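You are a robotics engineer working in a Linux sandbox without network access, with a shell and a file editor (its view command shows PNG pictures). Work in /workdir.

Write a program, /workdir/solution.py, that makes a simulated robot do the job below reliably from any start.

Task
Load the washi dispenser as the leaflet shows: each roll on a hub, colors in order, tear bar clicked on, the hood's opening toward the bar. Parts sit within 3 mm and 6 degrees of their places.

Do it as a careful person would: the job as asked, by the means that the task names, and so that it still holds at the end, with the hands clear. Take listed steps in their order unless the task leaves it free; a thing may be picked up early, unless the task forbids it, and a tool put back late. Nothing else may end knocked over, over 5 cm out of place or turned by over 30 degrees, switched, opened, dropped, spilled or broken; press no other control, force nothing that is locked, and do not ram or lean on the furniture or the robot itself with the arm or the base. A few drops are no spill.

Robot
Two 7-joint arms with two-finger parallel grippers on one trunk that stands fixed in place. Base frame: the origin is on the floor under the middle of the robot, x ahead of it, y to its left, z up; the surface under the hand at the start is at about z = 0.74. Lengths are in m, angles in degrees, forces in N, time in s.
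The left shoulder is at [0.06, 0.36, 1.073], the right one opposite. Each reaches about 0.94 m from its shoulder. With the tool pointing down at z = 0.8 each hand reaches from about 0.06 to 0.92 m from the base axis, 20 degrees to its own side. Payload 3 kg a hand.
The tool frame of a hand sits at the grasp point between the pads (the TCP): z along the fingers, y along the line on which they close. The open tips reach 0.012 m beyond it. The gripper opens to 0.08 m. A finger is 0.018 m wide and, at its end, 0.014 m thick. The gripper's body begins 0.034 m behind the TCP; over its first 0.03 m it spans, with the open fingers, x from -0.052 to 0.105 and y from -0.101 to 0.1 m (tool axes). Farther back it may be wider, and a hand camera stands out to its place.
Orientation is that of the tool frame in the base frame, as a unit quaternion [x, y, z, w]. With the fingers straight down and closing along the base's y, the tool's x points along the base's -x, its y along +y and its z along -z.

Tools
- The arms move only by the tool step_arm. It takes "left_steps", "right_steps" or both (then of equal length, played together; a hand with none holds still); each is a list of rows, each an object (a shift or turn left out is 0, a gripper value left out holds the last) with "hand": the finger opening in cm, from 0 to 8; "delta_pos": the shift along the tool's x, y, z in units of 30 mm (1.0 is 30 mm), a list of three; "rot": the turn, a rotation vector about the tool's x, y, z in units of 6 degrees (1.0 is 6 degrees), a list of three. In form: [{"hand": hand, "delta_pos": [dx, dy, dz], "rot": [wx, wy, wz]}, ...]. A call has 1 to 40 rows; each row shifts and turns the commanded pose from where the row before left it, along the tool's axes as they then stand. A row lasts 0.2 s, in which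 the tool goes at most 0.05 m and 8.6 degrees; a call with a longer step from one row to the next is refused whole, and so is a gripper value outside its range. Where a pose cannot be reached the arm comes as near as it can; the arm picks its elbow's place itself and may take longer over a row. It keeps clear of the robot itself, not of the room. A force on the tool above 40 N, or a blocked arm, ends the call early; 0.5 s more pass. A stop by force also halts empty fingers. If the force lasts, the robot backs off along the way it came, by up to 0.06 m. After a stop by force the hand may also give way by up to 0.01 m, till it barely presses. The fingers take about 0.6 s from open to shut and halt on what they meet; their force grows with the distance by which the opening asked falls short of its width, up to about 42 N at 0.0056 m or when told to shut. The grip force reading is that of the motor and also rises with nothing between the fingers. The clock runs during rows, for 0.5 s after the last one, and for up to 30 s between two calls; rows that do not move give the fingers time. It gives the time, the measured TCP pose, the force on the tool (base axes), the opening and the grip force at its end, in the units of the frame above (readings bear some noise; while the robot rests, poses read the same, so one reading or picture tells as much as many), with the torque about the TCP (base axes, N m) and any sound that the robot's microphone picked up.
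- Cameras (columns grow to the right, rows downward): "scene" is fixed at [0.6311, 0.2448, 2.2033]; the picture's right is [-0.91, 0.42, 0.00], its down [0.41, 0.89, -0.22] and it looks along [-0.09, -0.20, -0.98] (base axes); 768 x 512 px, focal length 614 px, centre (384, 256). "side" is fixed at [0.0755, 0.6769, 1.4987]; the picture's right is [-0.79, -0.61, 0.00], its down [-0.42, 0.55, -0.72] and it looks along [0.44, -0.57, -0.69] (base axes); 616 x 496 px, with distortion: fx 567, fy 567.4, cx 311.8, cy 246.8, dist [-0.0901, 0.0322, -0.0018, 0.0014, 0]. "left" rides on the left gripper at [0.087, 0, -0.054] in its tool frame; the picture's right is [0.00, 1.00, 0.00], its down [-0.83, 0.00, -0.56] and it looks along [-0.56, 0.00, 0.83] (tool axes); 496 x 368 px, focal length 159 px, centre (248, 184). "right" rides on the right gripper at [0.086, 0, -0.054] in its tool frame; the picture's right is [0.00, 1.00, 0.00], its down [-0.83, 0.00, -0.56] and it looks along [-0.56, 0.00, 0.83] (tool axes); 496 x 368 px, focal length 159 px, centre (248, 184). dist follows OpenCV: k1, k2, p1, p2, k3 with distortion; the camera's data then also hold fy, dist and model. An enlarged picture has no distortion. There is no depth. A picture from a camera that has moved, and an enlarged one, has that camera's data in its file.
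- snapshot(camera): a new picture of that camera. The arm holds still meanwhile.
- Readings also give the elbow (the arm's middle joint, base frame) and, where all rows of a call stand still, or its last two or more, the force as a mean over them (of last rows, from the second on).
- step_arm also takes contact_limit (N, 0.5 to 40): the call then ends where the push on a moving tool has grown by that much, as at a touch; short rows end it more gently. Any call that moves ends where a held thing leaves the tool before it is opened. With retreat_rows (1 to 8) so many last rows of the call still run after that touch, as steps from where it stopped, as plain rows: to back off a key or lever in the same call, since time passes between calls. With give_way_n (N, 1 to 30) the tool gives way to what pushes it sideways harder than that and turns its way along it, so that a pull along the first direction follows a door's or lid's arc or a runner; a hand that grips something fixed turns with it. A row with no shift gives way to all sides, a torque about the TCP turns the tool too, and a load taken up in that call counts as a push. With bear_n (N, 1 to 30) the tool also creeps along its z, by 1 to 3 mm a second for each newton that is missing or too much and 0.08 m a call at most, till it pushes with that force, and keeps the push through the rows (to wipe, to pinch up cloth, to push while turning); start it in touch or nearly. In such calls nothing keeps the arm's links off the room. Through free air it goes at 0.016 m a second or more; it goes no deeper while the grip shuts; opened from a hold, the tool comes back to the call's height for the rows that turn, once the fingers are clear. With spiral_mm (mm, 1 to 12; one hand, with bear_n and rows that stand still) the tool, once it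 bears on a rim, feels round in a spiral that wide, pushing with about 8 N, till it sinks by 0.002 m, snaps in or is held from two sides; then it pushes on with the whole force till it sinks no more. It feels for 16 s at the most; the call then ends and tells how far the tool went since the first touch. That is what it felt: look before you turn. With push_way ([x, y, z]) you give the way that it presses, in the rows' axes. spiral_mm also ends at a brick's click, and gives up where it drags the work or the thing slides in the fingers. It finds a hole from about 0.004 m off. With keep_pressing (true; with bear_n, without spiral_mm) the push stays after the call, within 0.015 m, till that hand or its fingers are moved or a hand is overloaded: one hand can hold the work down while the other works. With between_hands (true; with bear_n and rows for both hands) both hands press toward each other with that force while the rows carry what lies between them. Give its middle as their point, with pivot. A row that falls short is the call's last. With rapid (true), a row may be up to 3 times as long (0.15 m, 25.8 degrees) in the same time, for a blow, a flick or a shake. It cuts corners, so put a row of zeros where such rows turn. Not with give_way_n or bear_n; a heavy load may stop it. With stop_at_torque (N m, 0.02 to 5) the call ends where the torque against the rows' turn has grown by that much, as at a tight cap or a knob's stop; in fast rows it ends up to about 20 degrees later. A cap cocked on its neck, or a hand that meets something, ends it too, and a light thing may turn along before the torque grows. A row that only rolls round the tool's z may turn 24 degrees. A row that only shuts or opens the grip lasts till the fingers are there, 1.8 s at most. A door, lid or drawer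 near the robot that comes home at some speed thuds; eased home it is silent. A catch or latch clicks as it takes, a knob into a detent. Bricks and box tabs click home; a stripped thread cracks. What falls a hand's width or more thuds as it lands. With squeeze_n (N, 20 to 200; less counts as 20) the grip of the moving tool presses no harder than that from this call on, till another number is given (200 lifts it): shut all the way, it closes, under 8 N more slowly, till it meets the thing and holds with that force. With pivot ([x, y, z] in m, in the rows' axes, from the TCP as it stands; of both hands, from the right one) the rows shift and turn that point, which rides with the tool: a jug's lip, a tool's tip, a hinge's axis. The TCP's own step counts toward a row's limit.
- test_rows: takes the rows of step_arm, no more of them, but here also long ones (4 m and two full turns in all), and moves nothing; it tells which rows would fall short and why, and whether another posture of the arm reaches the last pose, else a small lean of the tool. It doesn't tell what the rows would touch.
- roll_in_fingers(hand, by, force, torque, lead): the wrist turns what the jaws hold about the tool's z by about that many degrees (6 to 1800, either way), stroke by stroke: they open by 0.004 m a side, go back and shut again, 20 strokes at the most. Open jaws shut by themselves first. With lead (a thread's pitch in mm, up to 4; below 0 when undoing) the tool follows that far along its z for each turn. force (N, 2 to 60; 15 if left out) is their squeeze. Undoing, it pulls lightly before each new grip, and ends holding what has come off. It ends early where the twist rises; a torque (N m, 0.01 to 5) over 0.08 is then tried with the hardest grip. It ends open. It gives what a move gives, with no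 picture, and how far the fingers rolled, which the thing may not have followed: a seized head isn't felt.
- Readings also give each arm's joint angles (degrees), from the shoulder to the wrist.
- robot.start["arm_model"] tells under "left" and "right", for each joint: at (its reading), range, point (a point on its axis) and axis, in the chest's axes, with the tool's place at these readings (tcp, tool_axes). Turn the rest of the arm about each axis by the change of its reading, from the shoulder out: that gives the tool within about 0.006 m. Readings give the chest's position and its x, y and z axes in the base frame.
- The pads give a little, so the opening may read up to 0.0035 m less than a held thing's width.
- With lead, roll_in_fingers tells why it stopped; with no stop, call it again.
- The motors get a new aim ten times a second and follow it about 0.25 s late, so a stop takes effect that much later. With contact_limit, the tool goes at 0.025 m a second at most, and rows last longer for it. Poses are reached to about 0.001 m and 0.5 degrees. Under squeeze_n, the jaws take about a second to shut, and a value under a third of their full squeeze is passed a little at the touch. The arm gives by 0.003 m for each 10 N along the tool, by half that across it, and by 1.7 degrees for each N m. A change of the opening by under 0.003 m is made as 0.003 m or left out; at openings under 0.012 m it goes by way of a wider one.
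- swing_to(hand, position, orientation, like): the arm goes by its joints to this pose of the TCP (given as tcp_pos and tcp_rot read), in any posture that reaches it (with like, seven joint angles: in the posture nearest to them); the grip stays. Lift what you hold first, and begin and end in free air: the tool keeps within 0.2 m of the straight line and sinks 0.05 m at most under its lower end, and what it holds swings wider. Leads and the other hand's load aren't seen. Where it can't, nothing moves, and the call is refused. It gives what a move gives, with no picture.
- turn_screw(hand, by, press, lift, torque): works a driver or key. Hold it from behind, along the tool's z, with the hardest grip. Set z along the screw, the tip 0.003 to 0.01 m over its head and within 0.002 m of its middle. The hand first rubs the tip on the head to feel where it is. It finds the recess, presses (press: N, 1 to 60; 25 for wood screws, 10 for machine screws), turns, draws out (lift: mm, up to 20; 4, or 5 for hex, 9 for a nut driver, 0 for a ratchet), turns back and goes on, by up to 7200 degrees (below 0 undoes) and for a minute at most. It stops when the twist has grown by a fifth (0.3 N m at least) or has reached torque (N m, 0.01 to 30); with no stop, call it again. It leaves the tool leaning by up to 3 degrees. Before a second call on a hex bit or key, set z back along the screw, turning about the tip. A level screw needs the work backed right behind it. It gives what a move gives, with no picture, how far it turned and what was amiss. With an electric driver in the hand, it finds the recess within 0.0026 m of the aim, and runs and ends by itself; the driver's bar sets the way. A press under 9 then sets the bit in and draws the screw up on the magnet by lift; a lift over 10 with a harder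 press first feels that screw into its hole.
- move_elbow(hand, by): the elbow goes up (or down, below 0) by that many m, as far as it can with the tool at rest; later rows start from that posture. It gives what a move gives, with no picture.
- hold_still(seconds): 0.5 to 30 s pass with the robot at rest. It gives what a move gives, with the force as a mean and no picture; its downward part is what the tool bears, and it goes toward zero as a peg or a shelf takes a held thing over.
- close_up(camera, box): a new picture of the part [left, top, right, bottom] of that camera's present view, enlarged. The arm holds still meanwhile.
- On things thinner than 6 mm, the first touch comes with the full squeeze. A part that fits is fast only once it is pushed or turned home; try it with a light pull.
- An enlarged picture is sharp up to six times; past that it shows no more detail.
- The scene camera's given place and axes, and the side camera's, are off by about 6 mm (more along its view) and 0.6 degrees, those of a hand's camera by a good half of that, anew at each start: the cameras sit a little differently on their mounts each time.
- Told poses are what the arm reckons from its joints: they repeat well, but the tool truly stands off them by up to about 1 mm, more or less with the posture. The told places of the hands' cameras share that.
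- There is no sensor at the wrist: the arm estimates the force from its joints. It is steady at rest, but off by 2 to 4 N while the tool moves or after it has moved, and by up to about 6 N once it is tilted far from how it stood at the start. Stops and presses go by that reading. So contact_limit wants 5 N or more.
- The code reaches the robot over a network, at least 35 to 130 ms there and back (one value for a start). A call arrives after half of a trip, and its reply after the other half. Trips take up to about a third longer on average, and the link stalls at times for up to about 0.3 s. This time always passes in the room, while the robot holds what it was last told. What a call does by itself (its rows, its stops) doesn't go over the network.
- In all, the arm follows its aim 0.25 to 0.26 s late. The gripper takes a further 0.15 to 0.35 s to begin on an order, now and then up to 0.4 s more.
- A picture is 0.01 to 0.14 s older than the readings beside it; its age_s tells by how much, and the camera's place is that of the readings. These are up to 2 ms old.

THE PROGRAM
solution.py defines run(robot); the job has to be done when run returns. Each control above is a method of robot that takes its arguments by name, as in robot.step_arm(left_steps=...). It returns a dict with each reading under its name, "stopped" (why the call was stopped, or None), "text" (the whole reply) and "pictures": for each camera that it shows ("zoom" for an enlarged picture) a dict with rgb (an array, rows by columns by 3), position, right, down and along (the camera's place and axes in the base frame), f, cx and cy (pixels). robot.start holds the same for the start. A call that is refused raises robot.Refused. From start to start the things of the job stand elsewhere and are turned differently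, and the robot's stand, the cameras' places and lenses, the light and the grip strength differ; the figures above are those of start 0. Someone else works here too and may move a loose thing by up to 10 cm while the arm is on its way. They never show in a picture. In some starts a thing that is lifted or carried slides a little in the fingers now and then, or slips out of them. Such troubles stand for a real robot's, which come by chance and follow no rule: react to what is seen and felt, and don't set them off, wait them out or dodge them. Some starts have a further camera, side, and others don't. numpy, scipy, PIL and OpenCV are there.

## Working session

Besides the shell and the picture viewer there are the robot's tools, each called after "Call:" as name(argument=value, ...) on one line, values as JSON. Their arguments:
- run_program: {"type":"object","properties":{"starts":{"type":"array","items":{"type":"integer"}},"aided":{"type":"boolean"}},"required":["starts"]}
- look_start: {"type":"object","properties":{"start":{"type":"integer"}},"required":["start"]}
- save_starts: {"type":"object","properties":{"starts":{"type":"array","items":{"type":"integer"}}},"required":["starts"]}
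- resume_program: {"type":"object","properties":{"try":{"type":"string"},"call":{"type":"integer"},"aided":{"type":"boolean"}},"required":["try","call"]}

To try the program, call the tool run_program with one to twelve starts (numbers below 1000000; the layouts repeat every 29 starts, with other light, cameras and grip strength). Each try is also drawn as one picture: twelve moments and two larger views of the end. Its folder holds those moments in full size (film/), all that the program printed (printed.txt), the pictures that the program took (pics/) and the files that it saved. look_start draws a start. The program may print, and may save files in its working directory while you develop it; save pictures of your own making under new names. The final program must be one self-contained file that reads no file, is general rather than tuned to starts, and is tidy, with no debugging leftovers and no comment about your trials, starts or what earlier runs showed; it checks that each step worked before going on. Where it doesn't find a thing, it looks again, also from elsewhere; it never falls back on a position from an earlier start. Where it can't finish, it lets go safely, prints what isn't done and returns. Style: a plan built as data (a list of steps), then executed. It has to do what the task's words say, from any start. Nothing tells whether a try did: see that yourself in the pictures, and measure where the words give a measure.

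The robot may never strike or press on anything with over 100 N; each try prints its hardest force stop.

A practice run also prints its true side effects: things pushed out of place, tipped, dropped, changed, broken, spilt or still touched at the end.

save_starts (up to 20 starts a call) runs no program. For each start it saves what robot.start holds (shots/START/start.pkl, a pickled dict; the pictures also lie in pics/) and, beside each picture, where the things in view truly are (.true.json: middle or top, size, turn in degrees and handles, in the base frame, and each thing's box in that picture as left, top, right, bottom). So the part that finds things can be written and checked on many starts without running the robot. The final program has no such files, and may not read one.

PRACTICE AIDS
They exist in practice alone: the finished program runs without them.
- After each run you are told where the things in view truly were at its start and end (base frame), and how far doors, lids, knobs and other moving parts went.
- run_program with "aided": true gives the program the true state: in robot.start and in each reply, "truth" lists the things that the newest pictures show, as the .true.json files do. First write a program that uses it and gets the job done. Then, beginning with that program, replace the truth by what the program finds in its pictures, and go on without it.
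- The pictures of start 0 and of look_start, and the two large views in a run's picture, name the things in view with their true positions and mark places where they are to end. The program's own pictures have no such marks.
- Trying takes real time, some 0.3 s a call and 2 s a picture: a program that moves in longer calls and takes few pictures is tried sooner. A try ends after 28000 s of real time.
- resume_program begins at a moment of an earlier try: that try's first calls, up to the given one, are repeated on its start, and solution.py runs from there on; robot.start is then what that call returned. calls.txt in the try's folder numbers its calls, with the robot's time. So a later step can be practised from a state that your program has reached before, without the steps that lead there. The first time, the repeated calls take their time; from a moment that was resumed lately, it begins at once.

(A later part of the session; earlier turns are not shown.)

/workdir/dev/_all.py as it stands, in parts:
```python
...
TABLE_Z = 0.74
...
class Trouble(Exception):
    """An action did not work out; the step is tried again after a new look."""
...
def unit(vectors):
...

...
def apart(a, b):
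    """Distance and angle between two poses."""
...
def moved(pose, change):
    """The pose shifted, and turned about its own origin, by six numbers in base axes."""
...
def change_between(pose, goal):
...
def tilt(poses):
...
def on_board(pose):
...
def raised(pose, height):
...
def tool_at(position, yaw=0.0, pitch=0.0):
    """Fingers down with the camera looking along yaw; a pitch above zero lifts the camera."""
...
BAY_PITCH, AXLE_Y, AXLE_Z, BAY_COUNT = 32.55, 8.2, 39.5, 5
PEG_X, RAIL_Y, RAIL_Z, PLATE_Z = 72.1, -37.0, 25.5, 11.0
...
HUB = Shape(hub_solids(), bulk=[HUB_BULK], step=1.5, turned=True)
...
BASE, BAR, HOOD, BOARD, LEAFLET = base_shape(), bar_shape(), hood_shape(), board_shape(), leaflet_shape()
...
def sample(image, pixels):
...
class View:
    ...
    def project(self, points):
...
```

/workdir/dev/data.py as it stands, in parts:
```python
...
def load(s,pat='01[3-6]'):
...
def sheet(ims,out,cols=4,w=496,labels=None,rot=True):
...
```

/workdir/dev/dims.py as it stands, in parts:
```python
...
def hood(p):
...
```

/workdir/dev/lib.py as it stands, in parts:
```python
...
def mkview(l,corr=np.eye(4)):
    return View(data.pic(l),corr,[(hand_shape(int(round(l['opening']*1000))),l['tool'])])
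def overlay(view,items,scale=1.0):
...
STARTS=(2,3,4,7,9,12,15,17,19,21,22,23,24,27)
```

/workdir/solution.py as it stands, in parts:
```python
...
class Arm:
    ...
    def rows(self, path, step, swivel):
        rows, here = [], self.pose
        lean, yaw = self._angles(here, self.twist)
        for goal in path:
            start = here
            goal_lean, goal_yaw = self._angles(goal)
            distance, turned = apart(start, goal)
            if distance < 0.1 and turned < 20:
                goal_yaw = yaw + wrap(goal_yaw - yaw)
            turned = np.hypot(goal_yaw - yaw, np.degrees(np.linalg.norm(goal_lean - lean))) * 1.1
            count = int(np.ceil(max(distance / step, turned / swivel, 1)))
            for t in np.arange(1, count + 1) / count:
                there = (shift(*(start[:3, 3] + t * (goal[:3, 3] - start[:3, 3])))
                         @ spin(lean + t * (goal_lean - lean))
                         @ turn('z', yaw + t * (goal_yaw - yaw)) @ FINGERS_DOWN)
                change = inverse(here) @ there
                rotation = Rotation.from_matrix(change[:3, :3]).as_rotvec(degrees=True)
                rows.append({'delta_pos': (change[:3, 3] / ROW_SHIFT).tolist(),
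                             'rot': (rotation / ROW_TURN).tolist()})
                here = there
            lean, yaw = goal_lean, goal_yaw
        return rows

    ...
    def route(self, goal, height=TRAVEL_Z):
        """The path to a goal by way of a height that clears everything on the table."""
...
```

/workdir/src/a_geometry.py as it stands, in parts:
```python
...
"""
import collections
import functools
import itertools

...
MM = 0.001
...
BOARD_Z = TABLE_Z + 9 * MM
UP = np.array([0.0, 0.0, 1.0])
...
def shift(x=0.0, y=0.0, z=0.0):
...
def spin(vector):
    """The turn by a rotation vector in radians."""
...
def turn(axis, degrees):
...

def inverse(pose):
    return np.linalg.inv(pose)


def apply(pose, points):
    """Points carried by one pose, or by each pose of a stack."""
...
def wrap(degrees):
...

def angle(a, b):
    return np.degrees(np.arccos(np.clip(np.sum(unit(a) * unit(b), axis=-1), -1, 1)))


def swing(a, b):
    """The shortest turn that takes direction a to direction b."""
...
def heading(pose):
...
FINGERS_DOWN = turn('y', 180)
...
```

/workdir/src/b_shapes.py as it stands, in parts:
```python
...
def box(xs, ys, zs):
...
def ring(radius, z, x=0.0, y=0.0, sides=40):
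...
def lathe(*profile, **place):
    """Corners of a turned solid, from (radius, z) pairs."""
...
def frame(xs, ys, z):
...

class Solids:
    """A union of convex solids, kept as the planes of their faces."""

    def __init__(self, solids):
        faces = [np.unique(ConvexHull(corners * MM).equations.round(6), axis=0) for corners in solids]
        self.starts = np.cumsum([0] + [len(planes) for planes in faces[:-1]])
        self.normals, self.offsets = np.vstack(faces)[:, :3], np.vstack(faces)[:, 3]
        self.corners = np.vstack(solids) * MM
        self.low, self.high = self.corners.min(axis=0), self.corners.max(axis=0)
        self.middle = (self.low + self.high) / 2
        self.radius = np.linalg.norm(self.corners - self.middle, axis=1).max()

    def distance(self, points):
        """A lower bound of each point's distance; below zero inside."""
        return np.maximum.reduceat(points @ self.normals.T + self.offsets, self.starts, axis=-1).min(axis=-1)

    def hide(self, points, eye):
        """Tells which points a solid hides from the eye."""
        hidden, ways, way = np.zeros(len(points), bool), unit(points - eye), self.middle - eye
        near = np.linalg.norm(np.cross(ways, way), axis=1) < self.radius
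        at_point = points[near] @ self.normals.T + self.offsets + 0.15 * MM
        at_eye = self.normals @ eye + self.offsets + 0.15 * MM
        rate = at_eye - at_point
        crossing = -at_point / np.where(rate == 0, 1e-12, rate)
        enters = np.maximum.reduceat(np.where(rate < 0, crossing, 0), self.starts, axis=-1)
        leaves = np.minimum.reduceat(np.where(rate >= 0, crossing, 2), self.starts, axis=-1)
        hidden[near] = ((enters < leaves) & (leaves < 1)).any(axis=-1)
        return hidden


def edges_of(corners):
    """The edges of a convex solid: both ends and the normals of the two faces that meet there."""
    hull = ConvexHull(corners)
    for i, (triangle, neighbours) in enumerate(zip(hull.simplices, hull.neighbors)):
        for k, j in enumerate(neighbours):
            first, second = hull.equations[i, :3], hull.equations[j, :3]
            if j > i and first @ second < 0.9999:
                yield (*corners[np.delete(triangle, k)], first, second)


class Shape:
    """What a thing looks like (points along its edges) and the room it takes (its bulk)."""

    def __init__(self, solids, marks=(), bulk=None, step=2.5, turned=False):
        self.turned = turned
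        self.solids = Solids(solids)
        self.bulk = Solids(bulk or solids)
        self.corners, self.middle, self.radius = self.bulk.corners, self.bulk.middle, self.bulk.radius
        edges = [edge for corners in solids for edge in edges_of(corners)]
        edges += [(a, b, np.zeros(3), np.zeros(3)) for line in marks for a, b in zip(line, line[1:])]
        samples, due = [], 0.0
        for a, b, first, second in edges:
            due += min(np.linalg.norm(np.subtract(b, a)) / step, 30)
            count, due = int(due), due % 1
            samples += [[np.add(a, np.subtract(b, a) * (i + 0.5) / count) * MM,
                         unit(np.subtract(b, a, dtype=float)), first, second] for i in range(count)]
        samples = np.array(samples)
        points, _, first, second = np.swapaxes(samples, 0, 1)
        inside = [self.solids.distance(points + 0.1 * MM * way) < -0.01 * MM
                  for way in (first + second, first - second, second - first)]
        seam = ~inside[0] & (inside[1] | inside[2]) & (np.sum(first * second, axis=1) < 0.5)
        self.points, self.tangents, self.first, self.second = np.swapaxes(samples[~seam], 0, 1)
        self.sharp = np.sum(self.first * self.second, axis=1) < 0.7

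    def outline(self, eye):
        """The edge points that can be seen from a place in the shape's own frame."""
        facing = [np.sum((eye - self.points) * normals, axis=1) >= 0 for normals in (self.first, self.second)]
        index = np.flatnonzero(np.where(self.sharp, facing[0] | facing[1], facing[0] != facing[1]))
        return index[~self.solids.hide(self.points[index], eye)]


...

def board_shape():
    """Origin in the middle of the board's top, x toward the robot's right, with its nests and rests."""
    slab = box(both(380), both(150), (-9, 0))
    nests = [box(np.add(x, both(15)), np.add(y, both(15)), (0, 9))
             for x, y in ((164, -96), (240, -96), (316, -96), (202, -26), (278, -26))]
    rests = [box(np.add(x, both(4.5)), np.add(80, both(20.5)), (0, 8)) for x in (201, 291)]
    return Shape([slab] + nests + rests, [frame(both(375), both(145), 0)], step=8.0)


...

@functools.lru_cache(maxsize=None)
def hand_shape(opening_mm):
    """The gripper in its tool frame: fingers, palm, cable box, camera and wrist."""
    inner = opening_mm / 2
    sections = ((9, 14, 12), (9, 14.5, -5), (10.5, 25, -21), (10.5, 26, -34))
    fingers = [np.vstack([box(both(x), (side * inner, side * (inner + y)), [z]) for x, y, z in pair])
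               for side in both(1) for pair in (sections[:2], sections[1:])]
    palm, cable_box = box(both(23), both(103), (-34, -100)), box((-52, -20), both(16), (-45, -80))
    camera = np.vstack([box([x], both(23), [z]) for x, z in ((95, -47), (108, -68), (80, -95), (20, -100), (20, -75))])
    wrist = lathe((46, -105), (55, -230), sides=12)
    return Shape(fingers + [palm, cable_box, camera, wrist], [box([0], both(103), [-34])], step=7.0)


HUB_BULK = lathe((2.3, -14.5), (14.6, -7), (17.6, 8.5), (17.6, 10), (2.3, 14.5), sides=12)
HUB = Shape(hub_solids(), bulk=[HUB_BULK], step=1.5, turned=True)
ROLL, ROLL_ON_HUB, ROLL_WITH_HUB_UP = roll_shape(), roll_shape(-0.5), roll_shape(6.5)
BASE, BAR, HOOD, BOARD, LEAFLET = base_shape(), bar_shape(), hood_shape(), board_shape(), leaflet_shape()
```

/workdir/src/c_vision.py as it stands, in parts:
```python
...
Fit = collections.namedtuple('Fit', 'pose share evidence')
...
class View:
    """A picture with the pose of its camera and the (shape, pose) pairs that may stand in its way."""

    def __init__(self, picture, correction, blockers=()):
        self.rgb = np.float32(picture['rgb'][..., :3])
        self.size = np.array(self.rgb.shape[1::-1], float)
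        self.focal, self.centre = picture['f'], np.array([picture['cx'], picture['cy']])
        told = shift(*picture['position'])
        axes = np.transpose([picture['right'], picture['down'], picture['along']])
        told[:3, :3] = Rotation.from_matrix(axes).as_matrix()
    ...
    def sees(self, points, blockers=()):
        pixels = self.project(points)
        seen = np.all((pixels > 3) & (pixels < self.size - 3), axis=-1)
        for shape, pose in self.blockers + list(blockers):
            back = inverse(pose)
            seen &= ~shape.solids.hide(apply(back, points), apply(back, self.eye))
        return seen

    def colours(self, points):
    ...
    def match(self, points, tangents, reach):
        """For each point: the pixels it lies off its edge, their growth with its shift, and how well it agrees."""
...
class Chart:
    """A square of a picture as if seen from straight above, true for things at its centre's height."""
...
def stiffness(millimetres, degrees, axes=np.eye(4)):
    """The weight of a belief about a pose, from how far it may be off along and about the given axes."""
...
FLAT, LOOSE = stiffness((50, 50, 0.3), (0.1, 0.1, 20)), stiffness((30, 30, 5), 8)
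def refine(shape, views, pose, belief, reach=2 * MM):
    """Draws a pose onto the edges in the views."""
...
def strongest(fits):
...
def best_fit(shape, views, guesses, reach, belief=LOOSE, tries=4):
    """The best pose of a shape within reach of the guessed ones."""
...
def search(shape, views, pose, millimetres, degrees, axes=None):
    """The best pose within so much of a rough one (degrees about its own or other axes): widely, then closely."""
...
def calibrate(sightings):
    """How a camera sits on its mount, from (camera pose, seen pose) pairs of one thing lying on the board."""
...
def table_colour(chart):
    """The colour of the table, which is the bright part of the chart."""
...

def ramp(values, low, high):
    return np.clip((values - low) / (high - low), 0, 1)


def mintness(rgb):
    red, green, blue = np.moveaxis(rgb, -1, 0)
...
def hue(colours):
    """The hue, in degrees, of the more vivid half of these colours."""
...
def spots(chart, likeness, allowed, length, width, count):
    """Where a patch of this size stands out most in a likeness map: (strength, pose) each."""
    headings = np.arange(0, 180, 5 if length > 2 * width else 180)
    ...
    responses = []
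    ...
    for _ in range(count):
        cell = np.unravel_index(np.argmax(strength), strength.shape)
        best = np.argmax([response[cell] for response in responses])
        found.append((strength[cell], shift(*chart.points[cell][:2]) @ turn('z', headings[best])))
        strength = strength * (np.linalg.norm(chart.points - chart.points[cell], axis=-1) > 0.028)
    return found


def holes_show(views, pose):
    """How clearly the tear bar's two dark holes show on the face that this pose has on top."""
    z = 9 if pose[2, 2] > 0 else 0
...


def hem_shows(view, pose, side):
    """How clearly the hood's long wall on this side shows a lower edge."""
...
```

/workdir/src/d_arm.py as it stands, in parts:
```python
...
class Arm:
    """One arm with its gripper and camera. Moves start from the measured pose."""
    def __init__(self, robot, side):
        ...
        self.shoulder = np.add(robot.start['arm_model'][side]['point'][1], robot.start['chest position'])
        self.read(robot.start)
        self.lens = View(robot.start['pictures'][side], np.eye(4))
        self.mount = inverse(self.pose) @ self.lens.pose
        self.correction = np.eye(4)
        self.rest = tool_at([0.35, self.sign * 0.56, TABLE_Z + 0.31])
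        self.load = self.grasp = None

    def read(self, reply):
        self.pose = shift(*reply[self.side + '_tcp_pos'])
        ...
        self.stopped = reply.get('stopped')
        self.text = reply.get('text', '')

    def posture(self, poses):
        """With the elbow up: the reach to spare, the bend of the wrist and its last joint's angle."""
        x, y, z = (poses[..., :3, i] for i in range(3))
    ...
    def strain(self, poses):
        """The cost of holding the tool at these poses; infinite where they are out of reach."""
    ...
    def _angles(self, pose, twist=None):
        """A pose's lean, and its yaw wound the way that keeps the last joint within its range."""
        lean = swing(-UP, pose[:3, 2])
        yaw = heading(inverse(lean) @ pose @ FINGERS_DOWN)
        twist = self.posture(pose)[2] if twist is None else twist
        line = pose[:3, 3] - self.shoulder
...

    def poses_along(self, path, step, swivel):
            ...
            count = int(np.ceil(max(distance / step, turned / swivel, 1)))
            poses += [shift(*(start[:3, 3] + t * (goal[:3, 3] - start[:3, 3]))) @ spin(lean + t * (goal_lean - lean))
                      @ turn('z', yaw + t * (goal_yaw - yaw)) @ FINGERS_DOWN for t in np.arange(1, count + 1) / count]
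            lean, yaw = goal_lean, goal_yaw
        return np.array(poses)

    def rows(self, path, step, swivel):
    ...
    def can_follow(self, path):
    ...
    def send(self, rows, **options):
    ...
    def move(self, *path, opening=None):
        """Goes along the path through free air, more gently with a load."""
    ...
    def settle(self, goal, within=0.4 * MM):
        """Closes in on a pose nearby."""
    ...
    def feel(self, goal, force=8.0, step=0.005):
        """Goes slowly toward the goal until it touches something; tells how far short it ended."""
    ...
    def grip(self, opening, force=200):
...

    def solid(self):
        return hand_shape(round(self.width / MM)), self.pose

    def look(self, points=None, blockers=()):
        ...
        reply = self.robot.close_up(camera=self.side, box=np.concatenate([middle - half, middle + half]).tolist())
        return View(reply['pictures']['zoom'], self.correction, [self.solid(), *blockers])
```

```bash
cd /workdir; python - <<'E'
import re
p='src/b_shapes.py'; s=open(p).read()
old=s[s.index('class Solids:'):s.index('    def distance(self, points):')]
edges=s[s.index('def edges_of(corners):'):s.index('class Shape:')]
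s=s.replace(edges,'')
new=edges+'''class Solids:
    """A union of convex solids, kept as the planes of their faces and as probes along their edges."""

    def __init__(self, solids):
        faces = [np.unique(ConvexHull(corners * MM).equations.round(6), axis=0) for corners in solids]
        self.starts = np.cumsum([0] + [len(planes) for planes in faces[:-1]])
        self.normals, self.offsets = np.vstack(faces)[:, :3], np.vstack(faces)[:, 3]
        self.corners = np.vstack(solids) * MM
        self.probes = np.vstack([self.corners] + [np.linspace(a, b, 2 + int(np.linalg.norm(b - a) / 7))[1:-1] * MM
                                                  for corners in solids for a, b, _, _ in edges_of(corners)])
        self.low, self.high = self.corners.min(axis=0), self.corners.max(axis=0)
        self.middle = (self.low + self.high) / 2
        self.radius = np.linalg.norm(self.corners - self.middle, axis=1).max()

'''
s=s.replace(old,new)
s=s.replace('''    def hide(self, points, eye):''','''    def gap(self, other, placed):
        """The distance to other solids that are placed so in the frame of these."""
        rough = np.linalg.norm(apply(placed, other.middle) - self.middle) - self.radius - other.radius
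        if rough > 0.035:
            return rough
        return min(self.distance(apply(placed, other.probes)).min(),
                   other.distance(apply(inverse(placed), self.probes)).min())

    def hide(self, points, eye):''')
old=s[s.index('@functools.lru_cache(maxsize=None)\ndef hand_shape'):s.index('HUB_BULK = ')]
new='''@functools.lru_cache(maxsize=None)
def finger_solids(opening_mm):
    """Both fingers in the tool frame."""
    inner = opening_mm / 2
    sections = ((9, 14, 12), (9, 14.5, -5), (10.5, 25, -21), (10.5, 26, -34))
    return Solids([np.vstack([box(both(x), (side * inner, side * (inner + y)), [z]) for x, y, z in pair])
                   for side in both(1) for pair in (sections[:2], sections[1:])])


def palm_solids():
    """The rest of the gripper in the tool frame: its body, cable box, camera and wrist."""
    body, cable_box = box(both(23), both(103), (-34, -100)), box((-52, -20), both(16), (-45, -80))
    camera = np.vstack([box([x], both(23), [z]) for x, z in ((95, -47), (108, -68), (80, -95), (20, -100), (20, -75))])
    return Solids([body, cable_box, camera, lathe((46, -105), (55, -230), sides=12)])


PALM = palm_solids()
'''
s=s.replace(old,new)
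s=s.replace("return Shape([slab] + nests + rests, [frame(both(375), both(145), 0)], step=8.0)","return Shape([slab] + nests + rests, [frame(both(375), both(145), 0)], nests + rests, step=8.0)")
s=s.replace('''    slab = box(both(380), both(150), (-9, 0))''','''    slab = box(both(BOARD_X), both(BOARD_Y), (-9, 0))''')
s=s.replace('''def board_shape():''','''BOARD_X, BOARD_Y = 380.0, 150.0


def board_shape():''')
s=s.replace('''        self.corners, self.middle, self.radius = self.bulk.corners, self.bulk.middle, self.bulk.radius
''','''        self.middle, self.radius = self.bulk.middle, self.bulk.radius
''')
s=s.replace('''    def outline(self, eye):''','''    def surroundings(self, pose, margin):
        """The corners of a box that leaves this margin around the shape."""
        return apply(pose, box(*zip(self.bulk.low - margin, self.bulk.high + margin)))

    def outline(self, eye):''')
open(p,'w').write(s)

p='src/c_vision.py'; s=open(p).read()
s=s.replace("the (shape, pose) pairs that","the (solids, pose) pairs that")
s=s.replace('''        for shape, pose in self.blockers + list(blockers):
            back = inverse(pose)
            seen &= ~shape.solids.hide(''','''        for solids, pose in self.blockers + list(blockers):
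            back = inverse(pose)
            seen &= ~solids.hide(''')
open(p,'w').write(s)

p='src/a_geometry.py'; s=open(p).read()
s=s.replace("import collections\n","import collections\nimport dataclasses\n")
s=s.replace('''def inverse(pose):''','''def turns(axis, *degrees):
    return np.array([turn(axis, a) for a in degrees])


def inverse(pose):''')
s=s.replace('''def angle(a, b):''','''def ramp(values, low, high):
    return np.clip((values - low) / (high - low), 0, 1)


def angle(a, b):''')
open(p,'w').write(s.rstrip('\n')+'\n')
p='src/c_vision.py'; s=open(p).read()
s=s.replace('''def ramp(values, low, high):
    return np.clip((values - low) / (high - low), 0, 1)


''','')
open(p,'w').write(s)

p='src/d_arm.py'; s=open(p).read()
s=s.replace('''    def solid(self):
        return hand_shape(round(self.width / MM)), self.pose
''','''    def hand(self):
        return [(finger_solids(round(self.width / MM)), self.pose), (PALM, self.pose)]
''')
s=s.replace("[self.solid(), *blockers]","self.hand() + list(blockers)")
s=s.replace('''        self.read(robot.start)
''','''        self.load = self.grasp = None
        self.read(robot.start)
''').replace('''TABLE_Z + 0.31])
        self.load = self.grasp = None
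''','''TABLE_Z + 0.31])
''')
s=s.replace('''        self.text = reply.get('text', '')
''','''        self.text = reply.get('text', '')
        if self.load:
            self.load.pose = self.pose @ inverse(self.grasp)
''')
s=s.replace('''        """A pose's lean, and its yaw wound the way that keeps the last joint within its range."""
        lean = swing(-UP, pose[:3, 2])
        yaw = heading(inverse(lean) @ pose @ FINGERS_DOWN)
''','''        """A pose's yaw, wound the way that keeps the last joint within its range, and its lean after that."""
        yaw = heading(swing(pose[:3, 2], -UP) @ pose @ FINGERS_DOWN)
        lean = turn('z', -yaw) @ pose @ FINGERS_DOWN
''')
s=s.replace('''            poses += [shift(*(start[:3, 3] + t * (goal[:3, 3] - start[:3, 3]))) @ spin(lean + t * (goal_lean - lean))
                      @ turn('z', yaw + t * (goal_yaw - yaw)) @ FINGERS_DOWN for t in np.arange(1, count + 1) / count]
''','''            for t in np.arange(1, count + 1) / count:
                poses.append(shift(*(start[:3, 3] + t * (goal[:3, 3] - start[:3, 3])))
                             @ turn('z', yaw + t * (goal_yaw - yaw)) @ spin(lean + t * (goal_lean - lean)) @ FINGERS_DOWN)
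''')
open(p,'w').write(s)
p='dev/lib.py'; s=open(p).read()
s=s.replace("[(hand_shape(int(round(l['opening']*1000))),l['tool'])]","[(finger_solids(int(round(l['opening']*1000))),l['tool']),(PALM,l['tool'])]")
open(p,'w').write(s)
E
cat > /tmp/t.py <<'E'
import sys; sys.path.insert(0,'/workdir/dev'); sys.path.insert(0,'/workdir')
from lib import *
import pickle
cal=pickle.load(open('dev/cal.pkl','rb')); fix=pickle.load(open('dev/fix.pkl','rb'))
print(type(fix),list(fix.items())[0] if isinstance(fix,dict) else fix[0])
for s in STARTS:
    log,U,end=data.load(s); H=[]
    for l in log:
        if l['tag'][:2]==('zoom','roll'):
            v=mkview(l,cal[s,l['side']]); c=np.array(l['tag'][2])
            f=best_fit(ROLL,[v],[shift(*c[:2],0.757)@turn('z',y)@turn('x',t) for t,n in((0,1),(17,8)) for y in np.arange(n)*360/n],0.02)
            P=apply(f.pose,np.vstack([ring(r,8.05) for r in(18.5,20,21.5)])*MM)
            H.append((round(hue(v.colours(P))),l['side'][0]))
    l=[l for l in log if l['tag'][0]=='leaflet'][0]; v=mkview(l)
    b=[u for u in U if 'board' in u['name']][0]; B=shift(*b['centre'][:2],BOARD_Z)@turn('z',b['yaw'])
    f=best_fit(LEAFLET,[v],[B@shift(0,0.21,-0.005)@turn('z',y)@turn('x',60) for y in range(-20,21,2)],0.12,stiffness((50,50,2),(3,3,10)))
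    L=[round(hue(v.colours(apply(f.pose,box(u+np.linspace(-4,4,5),np.linspace(38,65,15),[0])*MM)))) for u in (50.5,75.3,100,124.7,149.4)]
    print(s,sorted(H,key=lambda h:(h[0]+30)%360),L,round(f.share,2),(inverse(B)@f.pose)[:3,3].round(3),round(wrap(heading(f.pose)-b['yaw']),1))
E
python /tmp/t.py
```

```text
<class 'dict'> (2, (array([[ 0.0004,  1.    ,  0.0001,  0.6006],
       [-1.    ,  0.0004,  0.    ,  0.051 ],
       [ 0.    , -0.0001,  1.    ,  0.7489],
       [ 0.    ,  0.    ,  0.    ,  1.    ]]), array([[ 0.0471,  0.4895, -0.8707,  0.8144],
       [-0.9989,  0.0232, -0.041 ,  0.0987],
       [ 0.0001,  0.8717,  0.4901,  0.746 ],
       [ 0.    ,  0.    ,  0.    ,  1.    ]])))
2 [(5, 'r'), (26, 'l'), (47, 'l'), (114, 'l'), (-68, 'l')] [15, 25, 38, 74, 84] 0.17 [-0.043  0.222 -0.005] 8.7
3 [(3, 'l'), (27, 'l'), (49, 'l'), (121, 'l'), (-80, 'l')] [13, 26, 45, 106, -30] 0.42 [ 0.007  0.216 -0.004] -2.7
4 [(4, 'r'), (28, 'l'), (49, 'l'), (121, 'l'), (-75, 'l')] [11, 28, 48, 104, -37] 0.47 [ 0.064  0.21  -0.004] 6.3
7 [(4, 'r'), (26, 'l'), (48, 'l'), (117, 'l'), (-87, 'l')] [19, 26, 43, 84, 48] 0.31 [ 0.08   0.203 -0.005] -4.2
9 [(6, 'l'), (33, 'r'), (51, 'l'), (113, 'l'), (-77, 'l')] [19, 31, 51, 99, 20] 0.47 [-0.007  0.218 -0.004] -0.9
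12 [(4, 'l'), (26, 'r'), (48, 'l'), (120, 'l'), (-74, 'l')] [9, 26, 43, 100, -42] 0.43 [-0.04   0.211 -0.004] -1.4
15 [(4, 'r'), (27, 'r'), (49, 'l'), (118, 'l'), (-75, 'l')] [24, 26, 44, 85, 95] 0.28 [ 0.061  0.208 -0.005] -13.0
17 [(4, 'l'), (25, 'r'), (48, 'l'), (116, 'l'), (-77, 'l')] [21, 27, 45, 89, 23] 0.42 [-0.028  0.214 -0.005] 4.2
19 [(3, 'l'), (28, 'l'), (50, 'l'), (128, 'l'), (-88, 'l')] [7, 23, 46, 116, -174] 0.27 [ 0.008  0.206 -0.005] -3.2
21 [(6, 'r'), (27, 'l'), (45, 'l'), (112, 'l'), (-62, 'l')] [14, 28, 41, 80, 1] 0.47 [ 0.004  0.204 -0.004] 0.8
22 [(3, 'l'), (27, 'l'), (49, 'l'), (120, 'l'), (-86, 'l')] [15, 27, 46, 97, -16] 0.36 [ 0.05   0.205 -0.003] 8.2
23 [(3, 'l'), (26, 'r'), (49, 'l'), (117, 'l'), (-84, 'l')] [16, 26, 45, 94, -7] 0.46 [ 0.009  0.218 -0.005] 3.2
24 [(4, 'r'), (27, 'l'), (48, 'l'), (122, 'l'), (-80, 'l')] [12, 28, 46, 102, -38] 0.46 [ 0.005  0.208 -0.004] -2.0
27 [(4, 'l'), (28, 'l'), (50, 'l'), (117, 'l'), (-77, 'l')] [75, 75, 86, 99, 110] 0.34 [ 0.058  0.228 -0.004] -4.8
```

```bash
cd /workdir; cat > /tmp/t.py <<'E'
import sys; sys.path.insert(0,'/workdir/dev'); sys.path.insert(0,'/workdir')
from lib import *
ims=[];R=[]
for s in STARTS:
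    log,U,end=data.load(s)
    l=[l for l in log if l['tag'][0]=='leaflet'][0]; v=mkview(l)
    b=[u for u in U if 'board' in u['name']][0]; B=shift(*b['centre'][:2],BOARD_Z)@turn('z',b['yaw'])
    t=time.time()
    f=best_fit(LEAFLET,[v],[B@shift(0,0.21,z)@turn('z',y)@turn('x',60) for y in range(-16,17,2) for z in(-0.01,-0.005,0)],0.12,stiffness((50,50,6),(2,2,10)),tries=6)
    print(s,round(f.share,2),(inverse(B)@f.pose)[:3,3].round(3),round(wrap(heading(f.pose)-b['yaw']),1),round(time.time()-t,1))
    if s in(2,27): ims.append(overlay(v,[(LEAFLET,f.pose)],1.5))
    u,w=np.meshgrid(np.arange(15,185,0.7),np.arange(90,5,-0.7))
    R.append(np.uint8(sample(v.rgb,v.project(apply(f.pose,np.stack([u,w,0*u],-1).reshape(-1,3)*MM)).reshape(*u.shape,2))))
data.sheet(ims,'/tmp/a.png',2,744); data.sheet(R,'/tmp/b.png',5,298,rot=False)
a,b=cv2.imread('/tmp/a.png'),cv2.imread('/tmp/b.png'); cv2.imwrite('/tmp/s.png',np.vstack([a,b[:,:a.shape[1]]]))
E
python /tmp/t.py
```

```text
2 0.37 [-0.044  0.211  0.002] 2.2 0.2
3 0.45 [ 0.005  0.212 -0.   ] -2.5 0.2
4 0.48 [ 0.064  0.208 -0.003] 6.4 0.2
7 0.3 [ 0.075  0.196 -0.001] -1.9 0.2
9 0.5 [-0.008  0.214 -0.001] -0.7 0.2
12 0.49 [-0.041  0.209 -0.001] -2.1 0.2
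15 0.32 [0.065 0.217 0.   ] -10.4 0.2
17 0.45 [-0.029  0.21  -0.001] 3.4 0.2
19 0.39 [0.01  0.21  0.005] -2.0 0.2
21 0.49 [-0.     0.201 -0.001] 0.1 0.2
22 0.45 [ 0.05   0.202 -0.001] 8.7 0.2
23 0.49 [ 0.012  0.214 -0.001] 3.8 0.2
24 0.52 [ 0.004  0.204 -0.001] -1.5 0.2
27 0.38 [0.061 0.22  0.   ] -3.9 0.2
```

View /tmp/s.png

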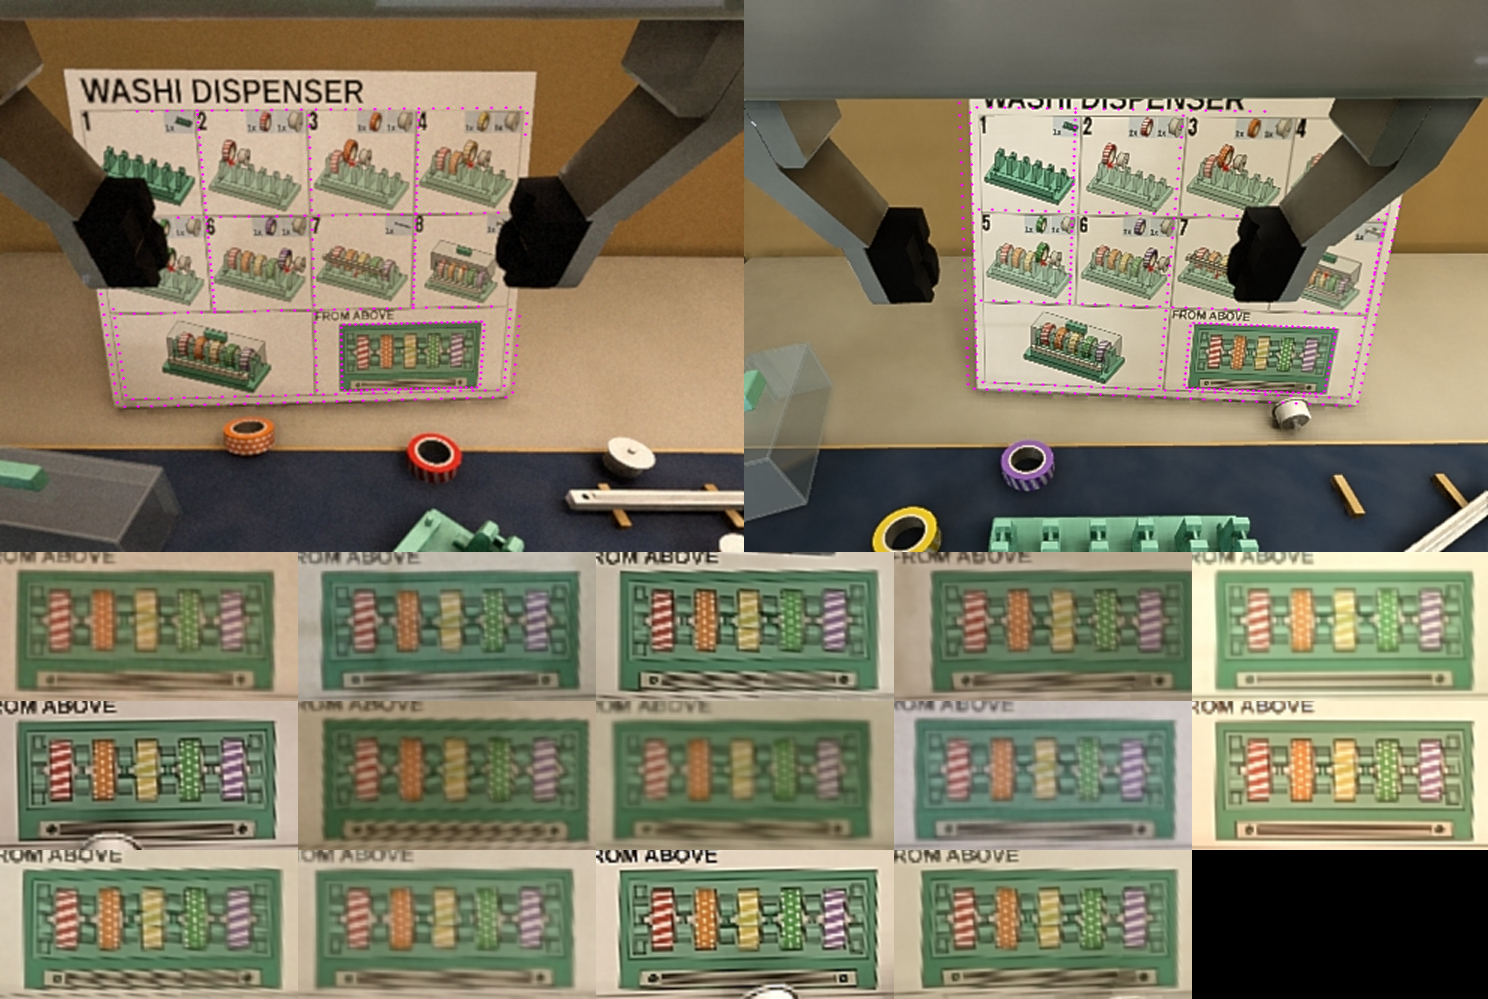

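```bash
cd /workdir; cat > src/e_parts.py <<'E'


# ---------------------------------------------------------------- the parts

def grasp_at(z, pitch=0.0, x=0.0):
    """The tool in a part's frame when the pads hold it at this place (mm), just above their tips."""
    return tool_at([x * MM, 0, z * MM], 0, pitch) @ shift(z=-6.5 * MM)


def grasp_above(z, pitch=0.0, x=0.0):
    """The grasp whose lowest finger corner stays at this height (mm)."""
    return grasp_at(z + 5.5 * np.cos(np.radians(pitch)) + 9 * abs(np.sin(np.radians(pitch))), pitch, x)


def either_way(*degrees):
    return sorted({sign * value for value in degrees for sign in both(1)})


def lying(height, tilt_degrees, count):
    """Poses at this height (mm) over the table with this tilt, in so many headings."""
    return list(shift(z=TABLE_Z + height * MM) @ turns('z', *np.arange(count) * 360 / count) @ turn('x', tilt_degrees))


def bar_rolled(degrees):
    return shift(z=4.5 * MM) @ turn('x', degrees) @ shift(z=-4.5 * MM)


@dataclasses.dataclass(eq=False)
class Kind:
    """How a sort of part is found and held."""
    shape: Shape
    likeness: object            # what makes it stand out from above ...
    patch: tuple                # ... as a patch of this length, width and height over the table (mm)
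    guesses: list               # the ways it may lie
    doubt: tuple                # how far a first fit may be turned off, about the part's axes (degrees)
    least_share: float          # the share of its edges that a right fit finds
    spins: object = ()          # the turns that leave it as it was
    grasps: list = ()
    opening: float = 0.0
    widths: tuple = ()          # the range of openings with the part between the pads
    squeeze: float = 40.0
    rests: list = ()            # how it may be set down, with the cost of each way


ANY_SPIN = turns('z', *range(0, 360, 6))
ROLL_FROM_ABOVE = grasp_above(1)
ROLL_ON_EDGE = tool_at([0, 0, -10 * MM], 180, -90) @ shift(z=-4 * MM)
BAR_FROM_ABOVE = grasp_above(3.5)
BAR_BY_ITS_FACES = [bar_rolled(degrees) @ grasp_above(2.5, 0, x) for degrees in (-90, 90, 180) for x in both(30)]

BASES = Kind(BASE, mintness, (190, 90, 30), lying(9, 0, 72), (2, 2, 3), 0.28)
ROLLS = Kind(
    ROLL, vividness, (50, 50, 22), lying(17, 0, 1) + lying(17, 17, 8) + lying(32, 90, 16), (10, 10, 1), 0.45,
    ANY_SPIN, [grasp_above(-5, pitch) for pitch in either_way(0, 15, 30, 45, 60, 75)], 0.056, (0.041, 0.048), 30,
    [(turn('y', a), abs(a) / 8) for a in either_way(0, 30)])
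HUBS = Kind(
    HUB, oddness, (30, 30, 25),
    lying(23.5, 0, 1) + lying(23.5, 31, 12) + lying(23.5, 79, 24) + lying(15, 79, 36) + lying(23.5, 163, 6),
    (25, 25, 1), 0.45, ANY_SPIN,
    [grasp_at(9.25, pitch) for pitch in either_way(0, 15, 30, 45, 56)]
    + [grasp_at(5, pitch) for pitch in either_way(70, 85, 100, 115)]
    + [grasp_at(-3, pitch) for pitch in either_way(90, 105, 120, 140, 160)], 0.044, (0.025, 0.037), 25,
    [(turn('y', a), 1 + abs(a) / 40) for a in either_way(31, 79, 110)])
BARS = Kind(
    BAR, whiteness, (164, 12, 20), lying(12, 0, 90)[:45] + [pose @ bar_rolled(90) for pose in lying(14, 0, 90)],
    (8, 7, 3), 0.33, turns('z', 0, 180),
    [grasp_above(3, pitch, x) for pitch in either_way(0, 15, 30) for x in either_way(0, 30)], 0.023, (0.008, 0.0145), 42,
    [(bar_rolled(a), abs(a) / 15) for a in either_way(0, 90)])
HOODS = Kind(
    HOOD, mintness, (42, 16, 75), lying(7, 0, 72)[:36], (9, 9, 4), 0.2, turns('z', 0),
    [turn('z', yaw) @ grasp_above(59.5, pitch) for yaw in (0, 180) for pitch in either_way(0, 15, 30)],
    0.025, (0.008, 0.0145), 42, [(np.eye(4), 0)])


@dataclasses.dataclass(eq=False)
class Part:
    name: str
    kind: Kind
    seat: object = None         # its place in the frame of the dispenser's base
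    pose: object = None         # None while it isn't found
    shape: Shape = None
    hue: float = 0.0
    mounted: bool = False
    set_downs: int = 0

    def __post_init__(self):
        self.shape = self.kind.shape

    def middle(self):
        return apply(self.pose, self.shape.middle)
E
cat > src/f_bench.py <<'E'


# ---------------------------------------------------------------- the bench, and moving over it

HOVER = 0.055
Choice = collections.namedtuple('Choice', 'cost part arm grasp spin')


def hover(tools, height=HOVER):
    """Poses that far above these, along a way on which the open fingers pass what lies between them."""
    closing = tools[..., :3, 1]
    result = np.array(tools)
    result[..., :3, 3] += height * unit(UP - closing[..., 2:] * closing)
    return result


def lightest(costs, surcharge):
    """The least sum of a known cost and a surcharge that is dear to work out: (sum, index)."""
    best = np.inf, None
    for i in np.argsort(costs):
        if costs[i] >= best[0]:
            break
        total = costs[i] + surcharge(i)
        if total < best[0]:
            best = total, i
    return best


def gap_to(obstacles, solids, pose):
    back = inverse(pose)
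    return min((solids.gap(other, back @ place) for other, place in obstacles), default=1.0)


class Bench:
    """What is known of the things on the table, and where a hand can go among them."""

    def __init__(self, robot):
        self.arms = [Arm(robot, 'left'), Arm(robot, 'right')]
        self.board = self.leaflet = None
        self.base = Part('base', BASES)
        bays = (np.arange(BAY_COUNT) - BAY_COUNT // 2) * BAY_PITCH
        self.rolls = [Part(f'roll {number}', ROLLS,
                           shift(x * MM, AXLE_Y * MM, AXLE_Z * MM) @ turn('y', 90) @ turn('z', 180))
                      for number, x in enumerate(bays, 1)]
        self.hubs = [Part('hub', HUBS) for _ in bays]
        self.bar = Part('tear bar', BARS, shift(0, RAIL_Y * MM, RAIL_Z * MM))
        self.hood = Part('hood', HOODS, shift(0, AXLE_Y * MM, PLATE_Z * MM))
        self.parts = [self.base, *self.rolls, self.hood, self.bar, *self.hubs]
        self.surveys, self.up_to_date = 0, False
        self.mishaps = []

    def other(self, arm):
        return self.arms[1 - self.arms.index(arm)]

    def loads(self):
        return [arm.load for arm in self.arms if arm.load]

    def place_base(self, pose):
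        self.base.pose = on_board(pose)
        for part in self.parts:
            if part.mounted:
                part.pose = self.base.pose @ part.seat

    def things(self, but):
        fixtures = [(BOARD, self.board), (LEAFLET, self.leaflet)]
        return [(shape, pose) for shape, pose in fixtures + [(p.shape, p.pose) for p in self.parts if p not in but]
                if pose is not None]

    def obstacles(self, *but):
        return [(shape.bulk, pose) for shape, pose in self.things(but)]

    def look(self, arm, points, *subjects):
        """A view of these points in which everything but the subjects may stand in the way."""
        blockers = [(shape.solids, pose) for shape, pose in self.things(subjects) if shape is not BOARD]
        return arm.look(points, blockers + self.other(arm).hand())

    def margin_on_board(self, points):
        """How far inside the board's outline these points lie."""
        local = apply(inverse(self.board), points)
        return np.minimum(BOARD_X * MM - np.abs(local[..., 0]), BOARD_Y * MM - np.abs(local[..., 1]))

    def height(self, points):
        """The height of these points over the board or the table."""
        return points[..., 2] - np.where(self.margin_on_board(points) > -2 * MM, BOARD_Z, TABLE_Z)

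    def effort(self, arm, tools, opening):
        """The cost of coming down to these tool poses, as far as it doesn't depend on things nearby."""
        lean, slant = angle(tools[:, :3, 2], -UP), 90 - angle(tools[:, :3, 1], UP)
        costs = np.maximum(arm.strain(tools), arm.strain(hover(tools))) + (lean / 30) ** 2 + (slant / 9) ** 2
        for solids, least in ((finger_solids(round(opening / MM)), 1.2 * MM), (PALM, 6 * MM)):
            costs[self.height(apply(tools, solids.corners)).min(axis=-1) < least] = np.inf
        for mishap in self.mishaps:
            near = np.linalg.norm(tools[:, :3, 3] - mishap[:3, 3], axis=-1) < 0.08
            turned = Rotation.from_matrix(mishap[:3, :3].T @ tools[:, :3, :3]).magnitude()
            costs += 3 * near * np.exp(-(turned / 0.4) ** 2)
        return np.where(lean < 62, costs, np.inf)

    @staticmethod
    def crowding(tool, opening, obstacles):
        """The cost of how near the hand comes to other things; infinite where it could touch them."""
        cost = 0
        for solids, least, ample in ((finger_solids(round(opening / MM)), 1.5, 8), (PALM, 5, 20)):
            gap = gap_to(obstacles, solids, tool) / MM
            if gap < least:
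                return np.inf
            cost += 4 * ramp(gap, ample, least) ** 2
        return cost

    def easiest(self, arm, tools, opening, obstacles, costs=0.0):
        """Of these tool poses, the one that is best to go to: (cost, index)."""
        return lightest(costs + self.effort(arm, tools, opening), lambda i: self.crowding(tools[i], opening, obstacles))

    def choose(self, parts, arms, grasps, sequel, near=None):
        """The best way to take one of the parts, counting the cost of what is to follow; None if there is none."""
        choices = []
        for arm, grasp in itertools.product(arms, grasps):
            follow_up = None
            for part in parts:
                tools = part.pose @ part.kind.spins @ grasp
                costs = 0.0 if near is None else angle(tools[:, :3, 0], near[:3, 0]) / 15
                cost, i = self.easiest(arm, tools, part.kind.opening, self.obstacles(part), costs)
                if i is not None:
                    follow_up = sequel(arm, grasp) if follow_up is None else follow_up
                    choices.append(Choice(cost + follow_up, part, arm, grasp, part.kind.spins[i]))
        return min((choice for choice in choices if choice.cost < np.inf), key=lambda choice: choice.cost, default=None)

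    def free_spots(self, *but):
        """Places on the board with room around them, best where both arms reach: (points, costs)."""
        points = apply(self.board, box(np.arange(-340, 341, 20), np.arange(-110, 111, 20), [4]) * MM)
        room = self.margin_on_board(points) + 0.01
        for solids, pose in self.obstacles(*but):
            room = np.minimum(room, solids.distance(apply(inverse(pose), points)))
        costs = np.where(room > 0.028, 5 * ramp(room, 0.075, 0.028) ** 2, np.inf)
        for arm in self.arms:
            costs += np.minimum(arm.strain(np.array([tool_at(point + 0.05 * UP) for point in points])), 8)
        best = np.argsort(costs)[:24]
        return points[best], costs[best]

    def routes(self, arm, goal):
        for height in TABLE_Z + np.array([0.13, 0.19, 0.27]):
            up, over = (raised(pose, max(height - pose[2, 3], 0)) for pose in (arm.pose, goal))
            yield [up, over, goal]
            middle = (up[:3, 3] + over[:3, 3]) / 2
            for yaw in heading(goal @ FINGERS_DOWN), 0:
                yield [up, tool_at([min(middle[0], 0.5), middle[1], max(middle[2], height)], yaw), over, goal]

    def travel(self, arm, goal, opening=None, then=(), alone=True):
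        """Takes a hand to the goal over everything on the table, with the other arm out of the way."""
        if alone:
            self.park(self.other(arm))
        obstacles = self.obstacles(arm.load) + self.other(arm).hand()
        bodies = [(finger_solids(round(max(opening or 0, arm.width) / MM)), np.eye(4)), (PALM, np.eye(4))]
        bodies += [(arm.load.shape.bulk, inverse(arm.grasp))] if arm.load else []

        def gap(tool):
            return min(gap_to(obstacles, solids, tool @ place) for solids, place in bodies)

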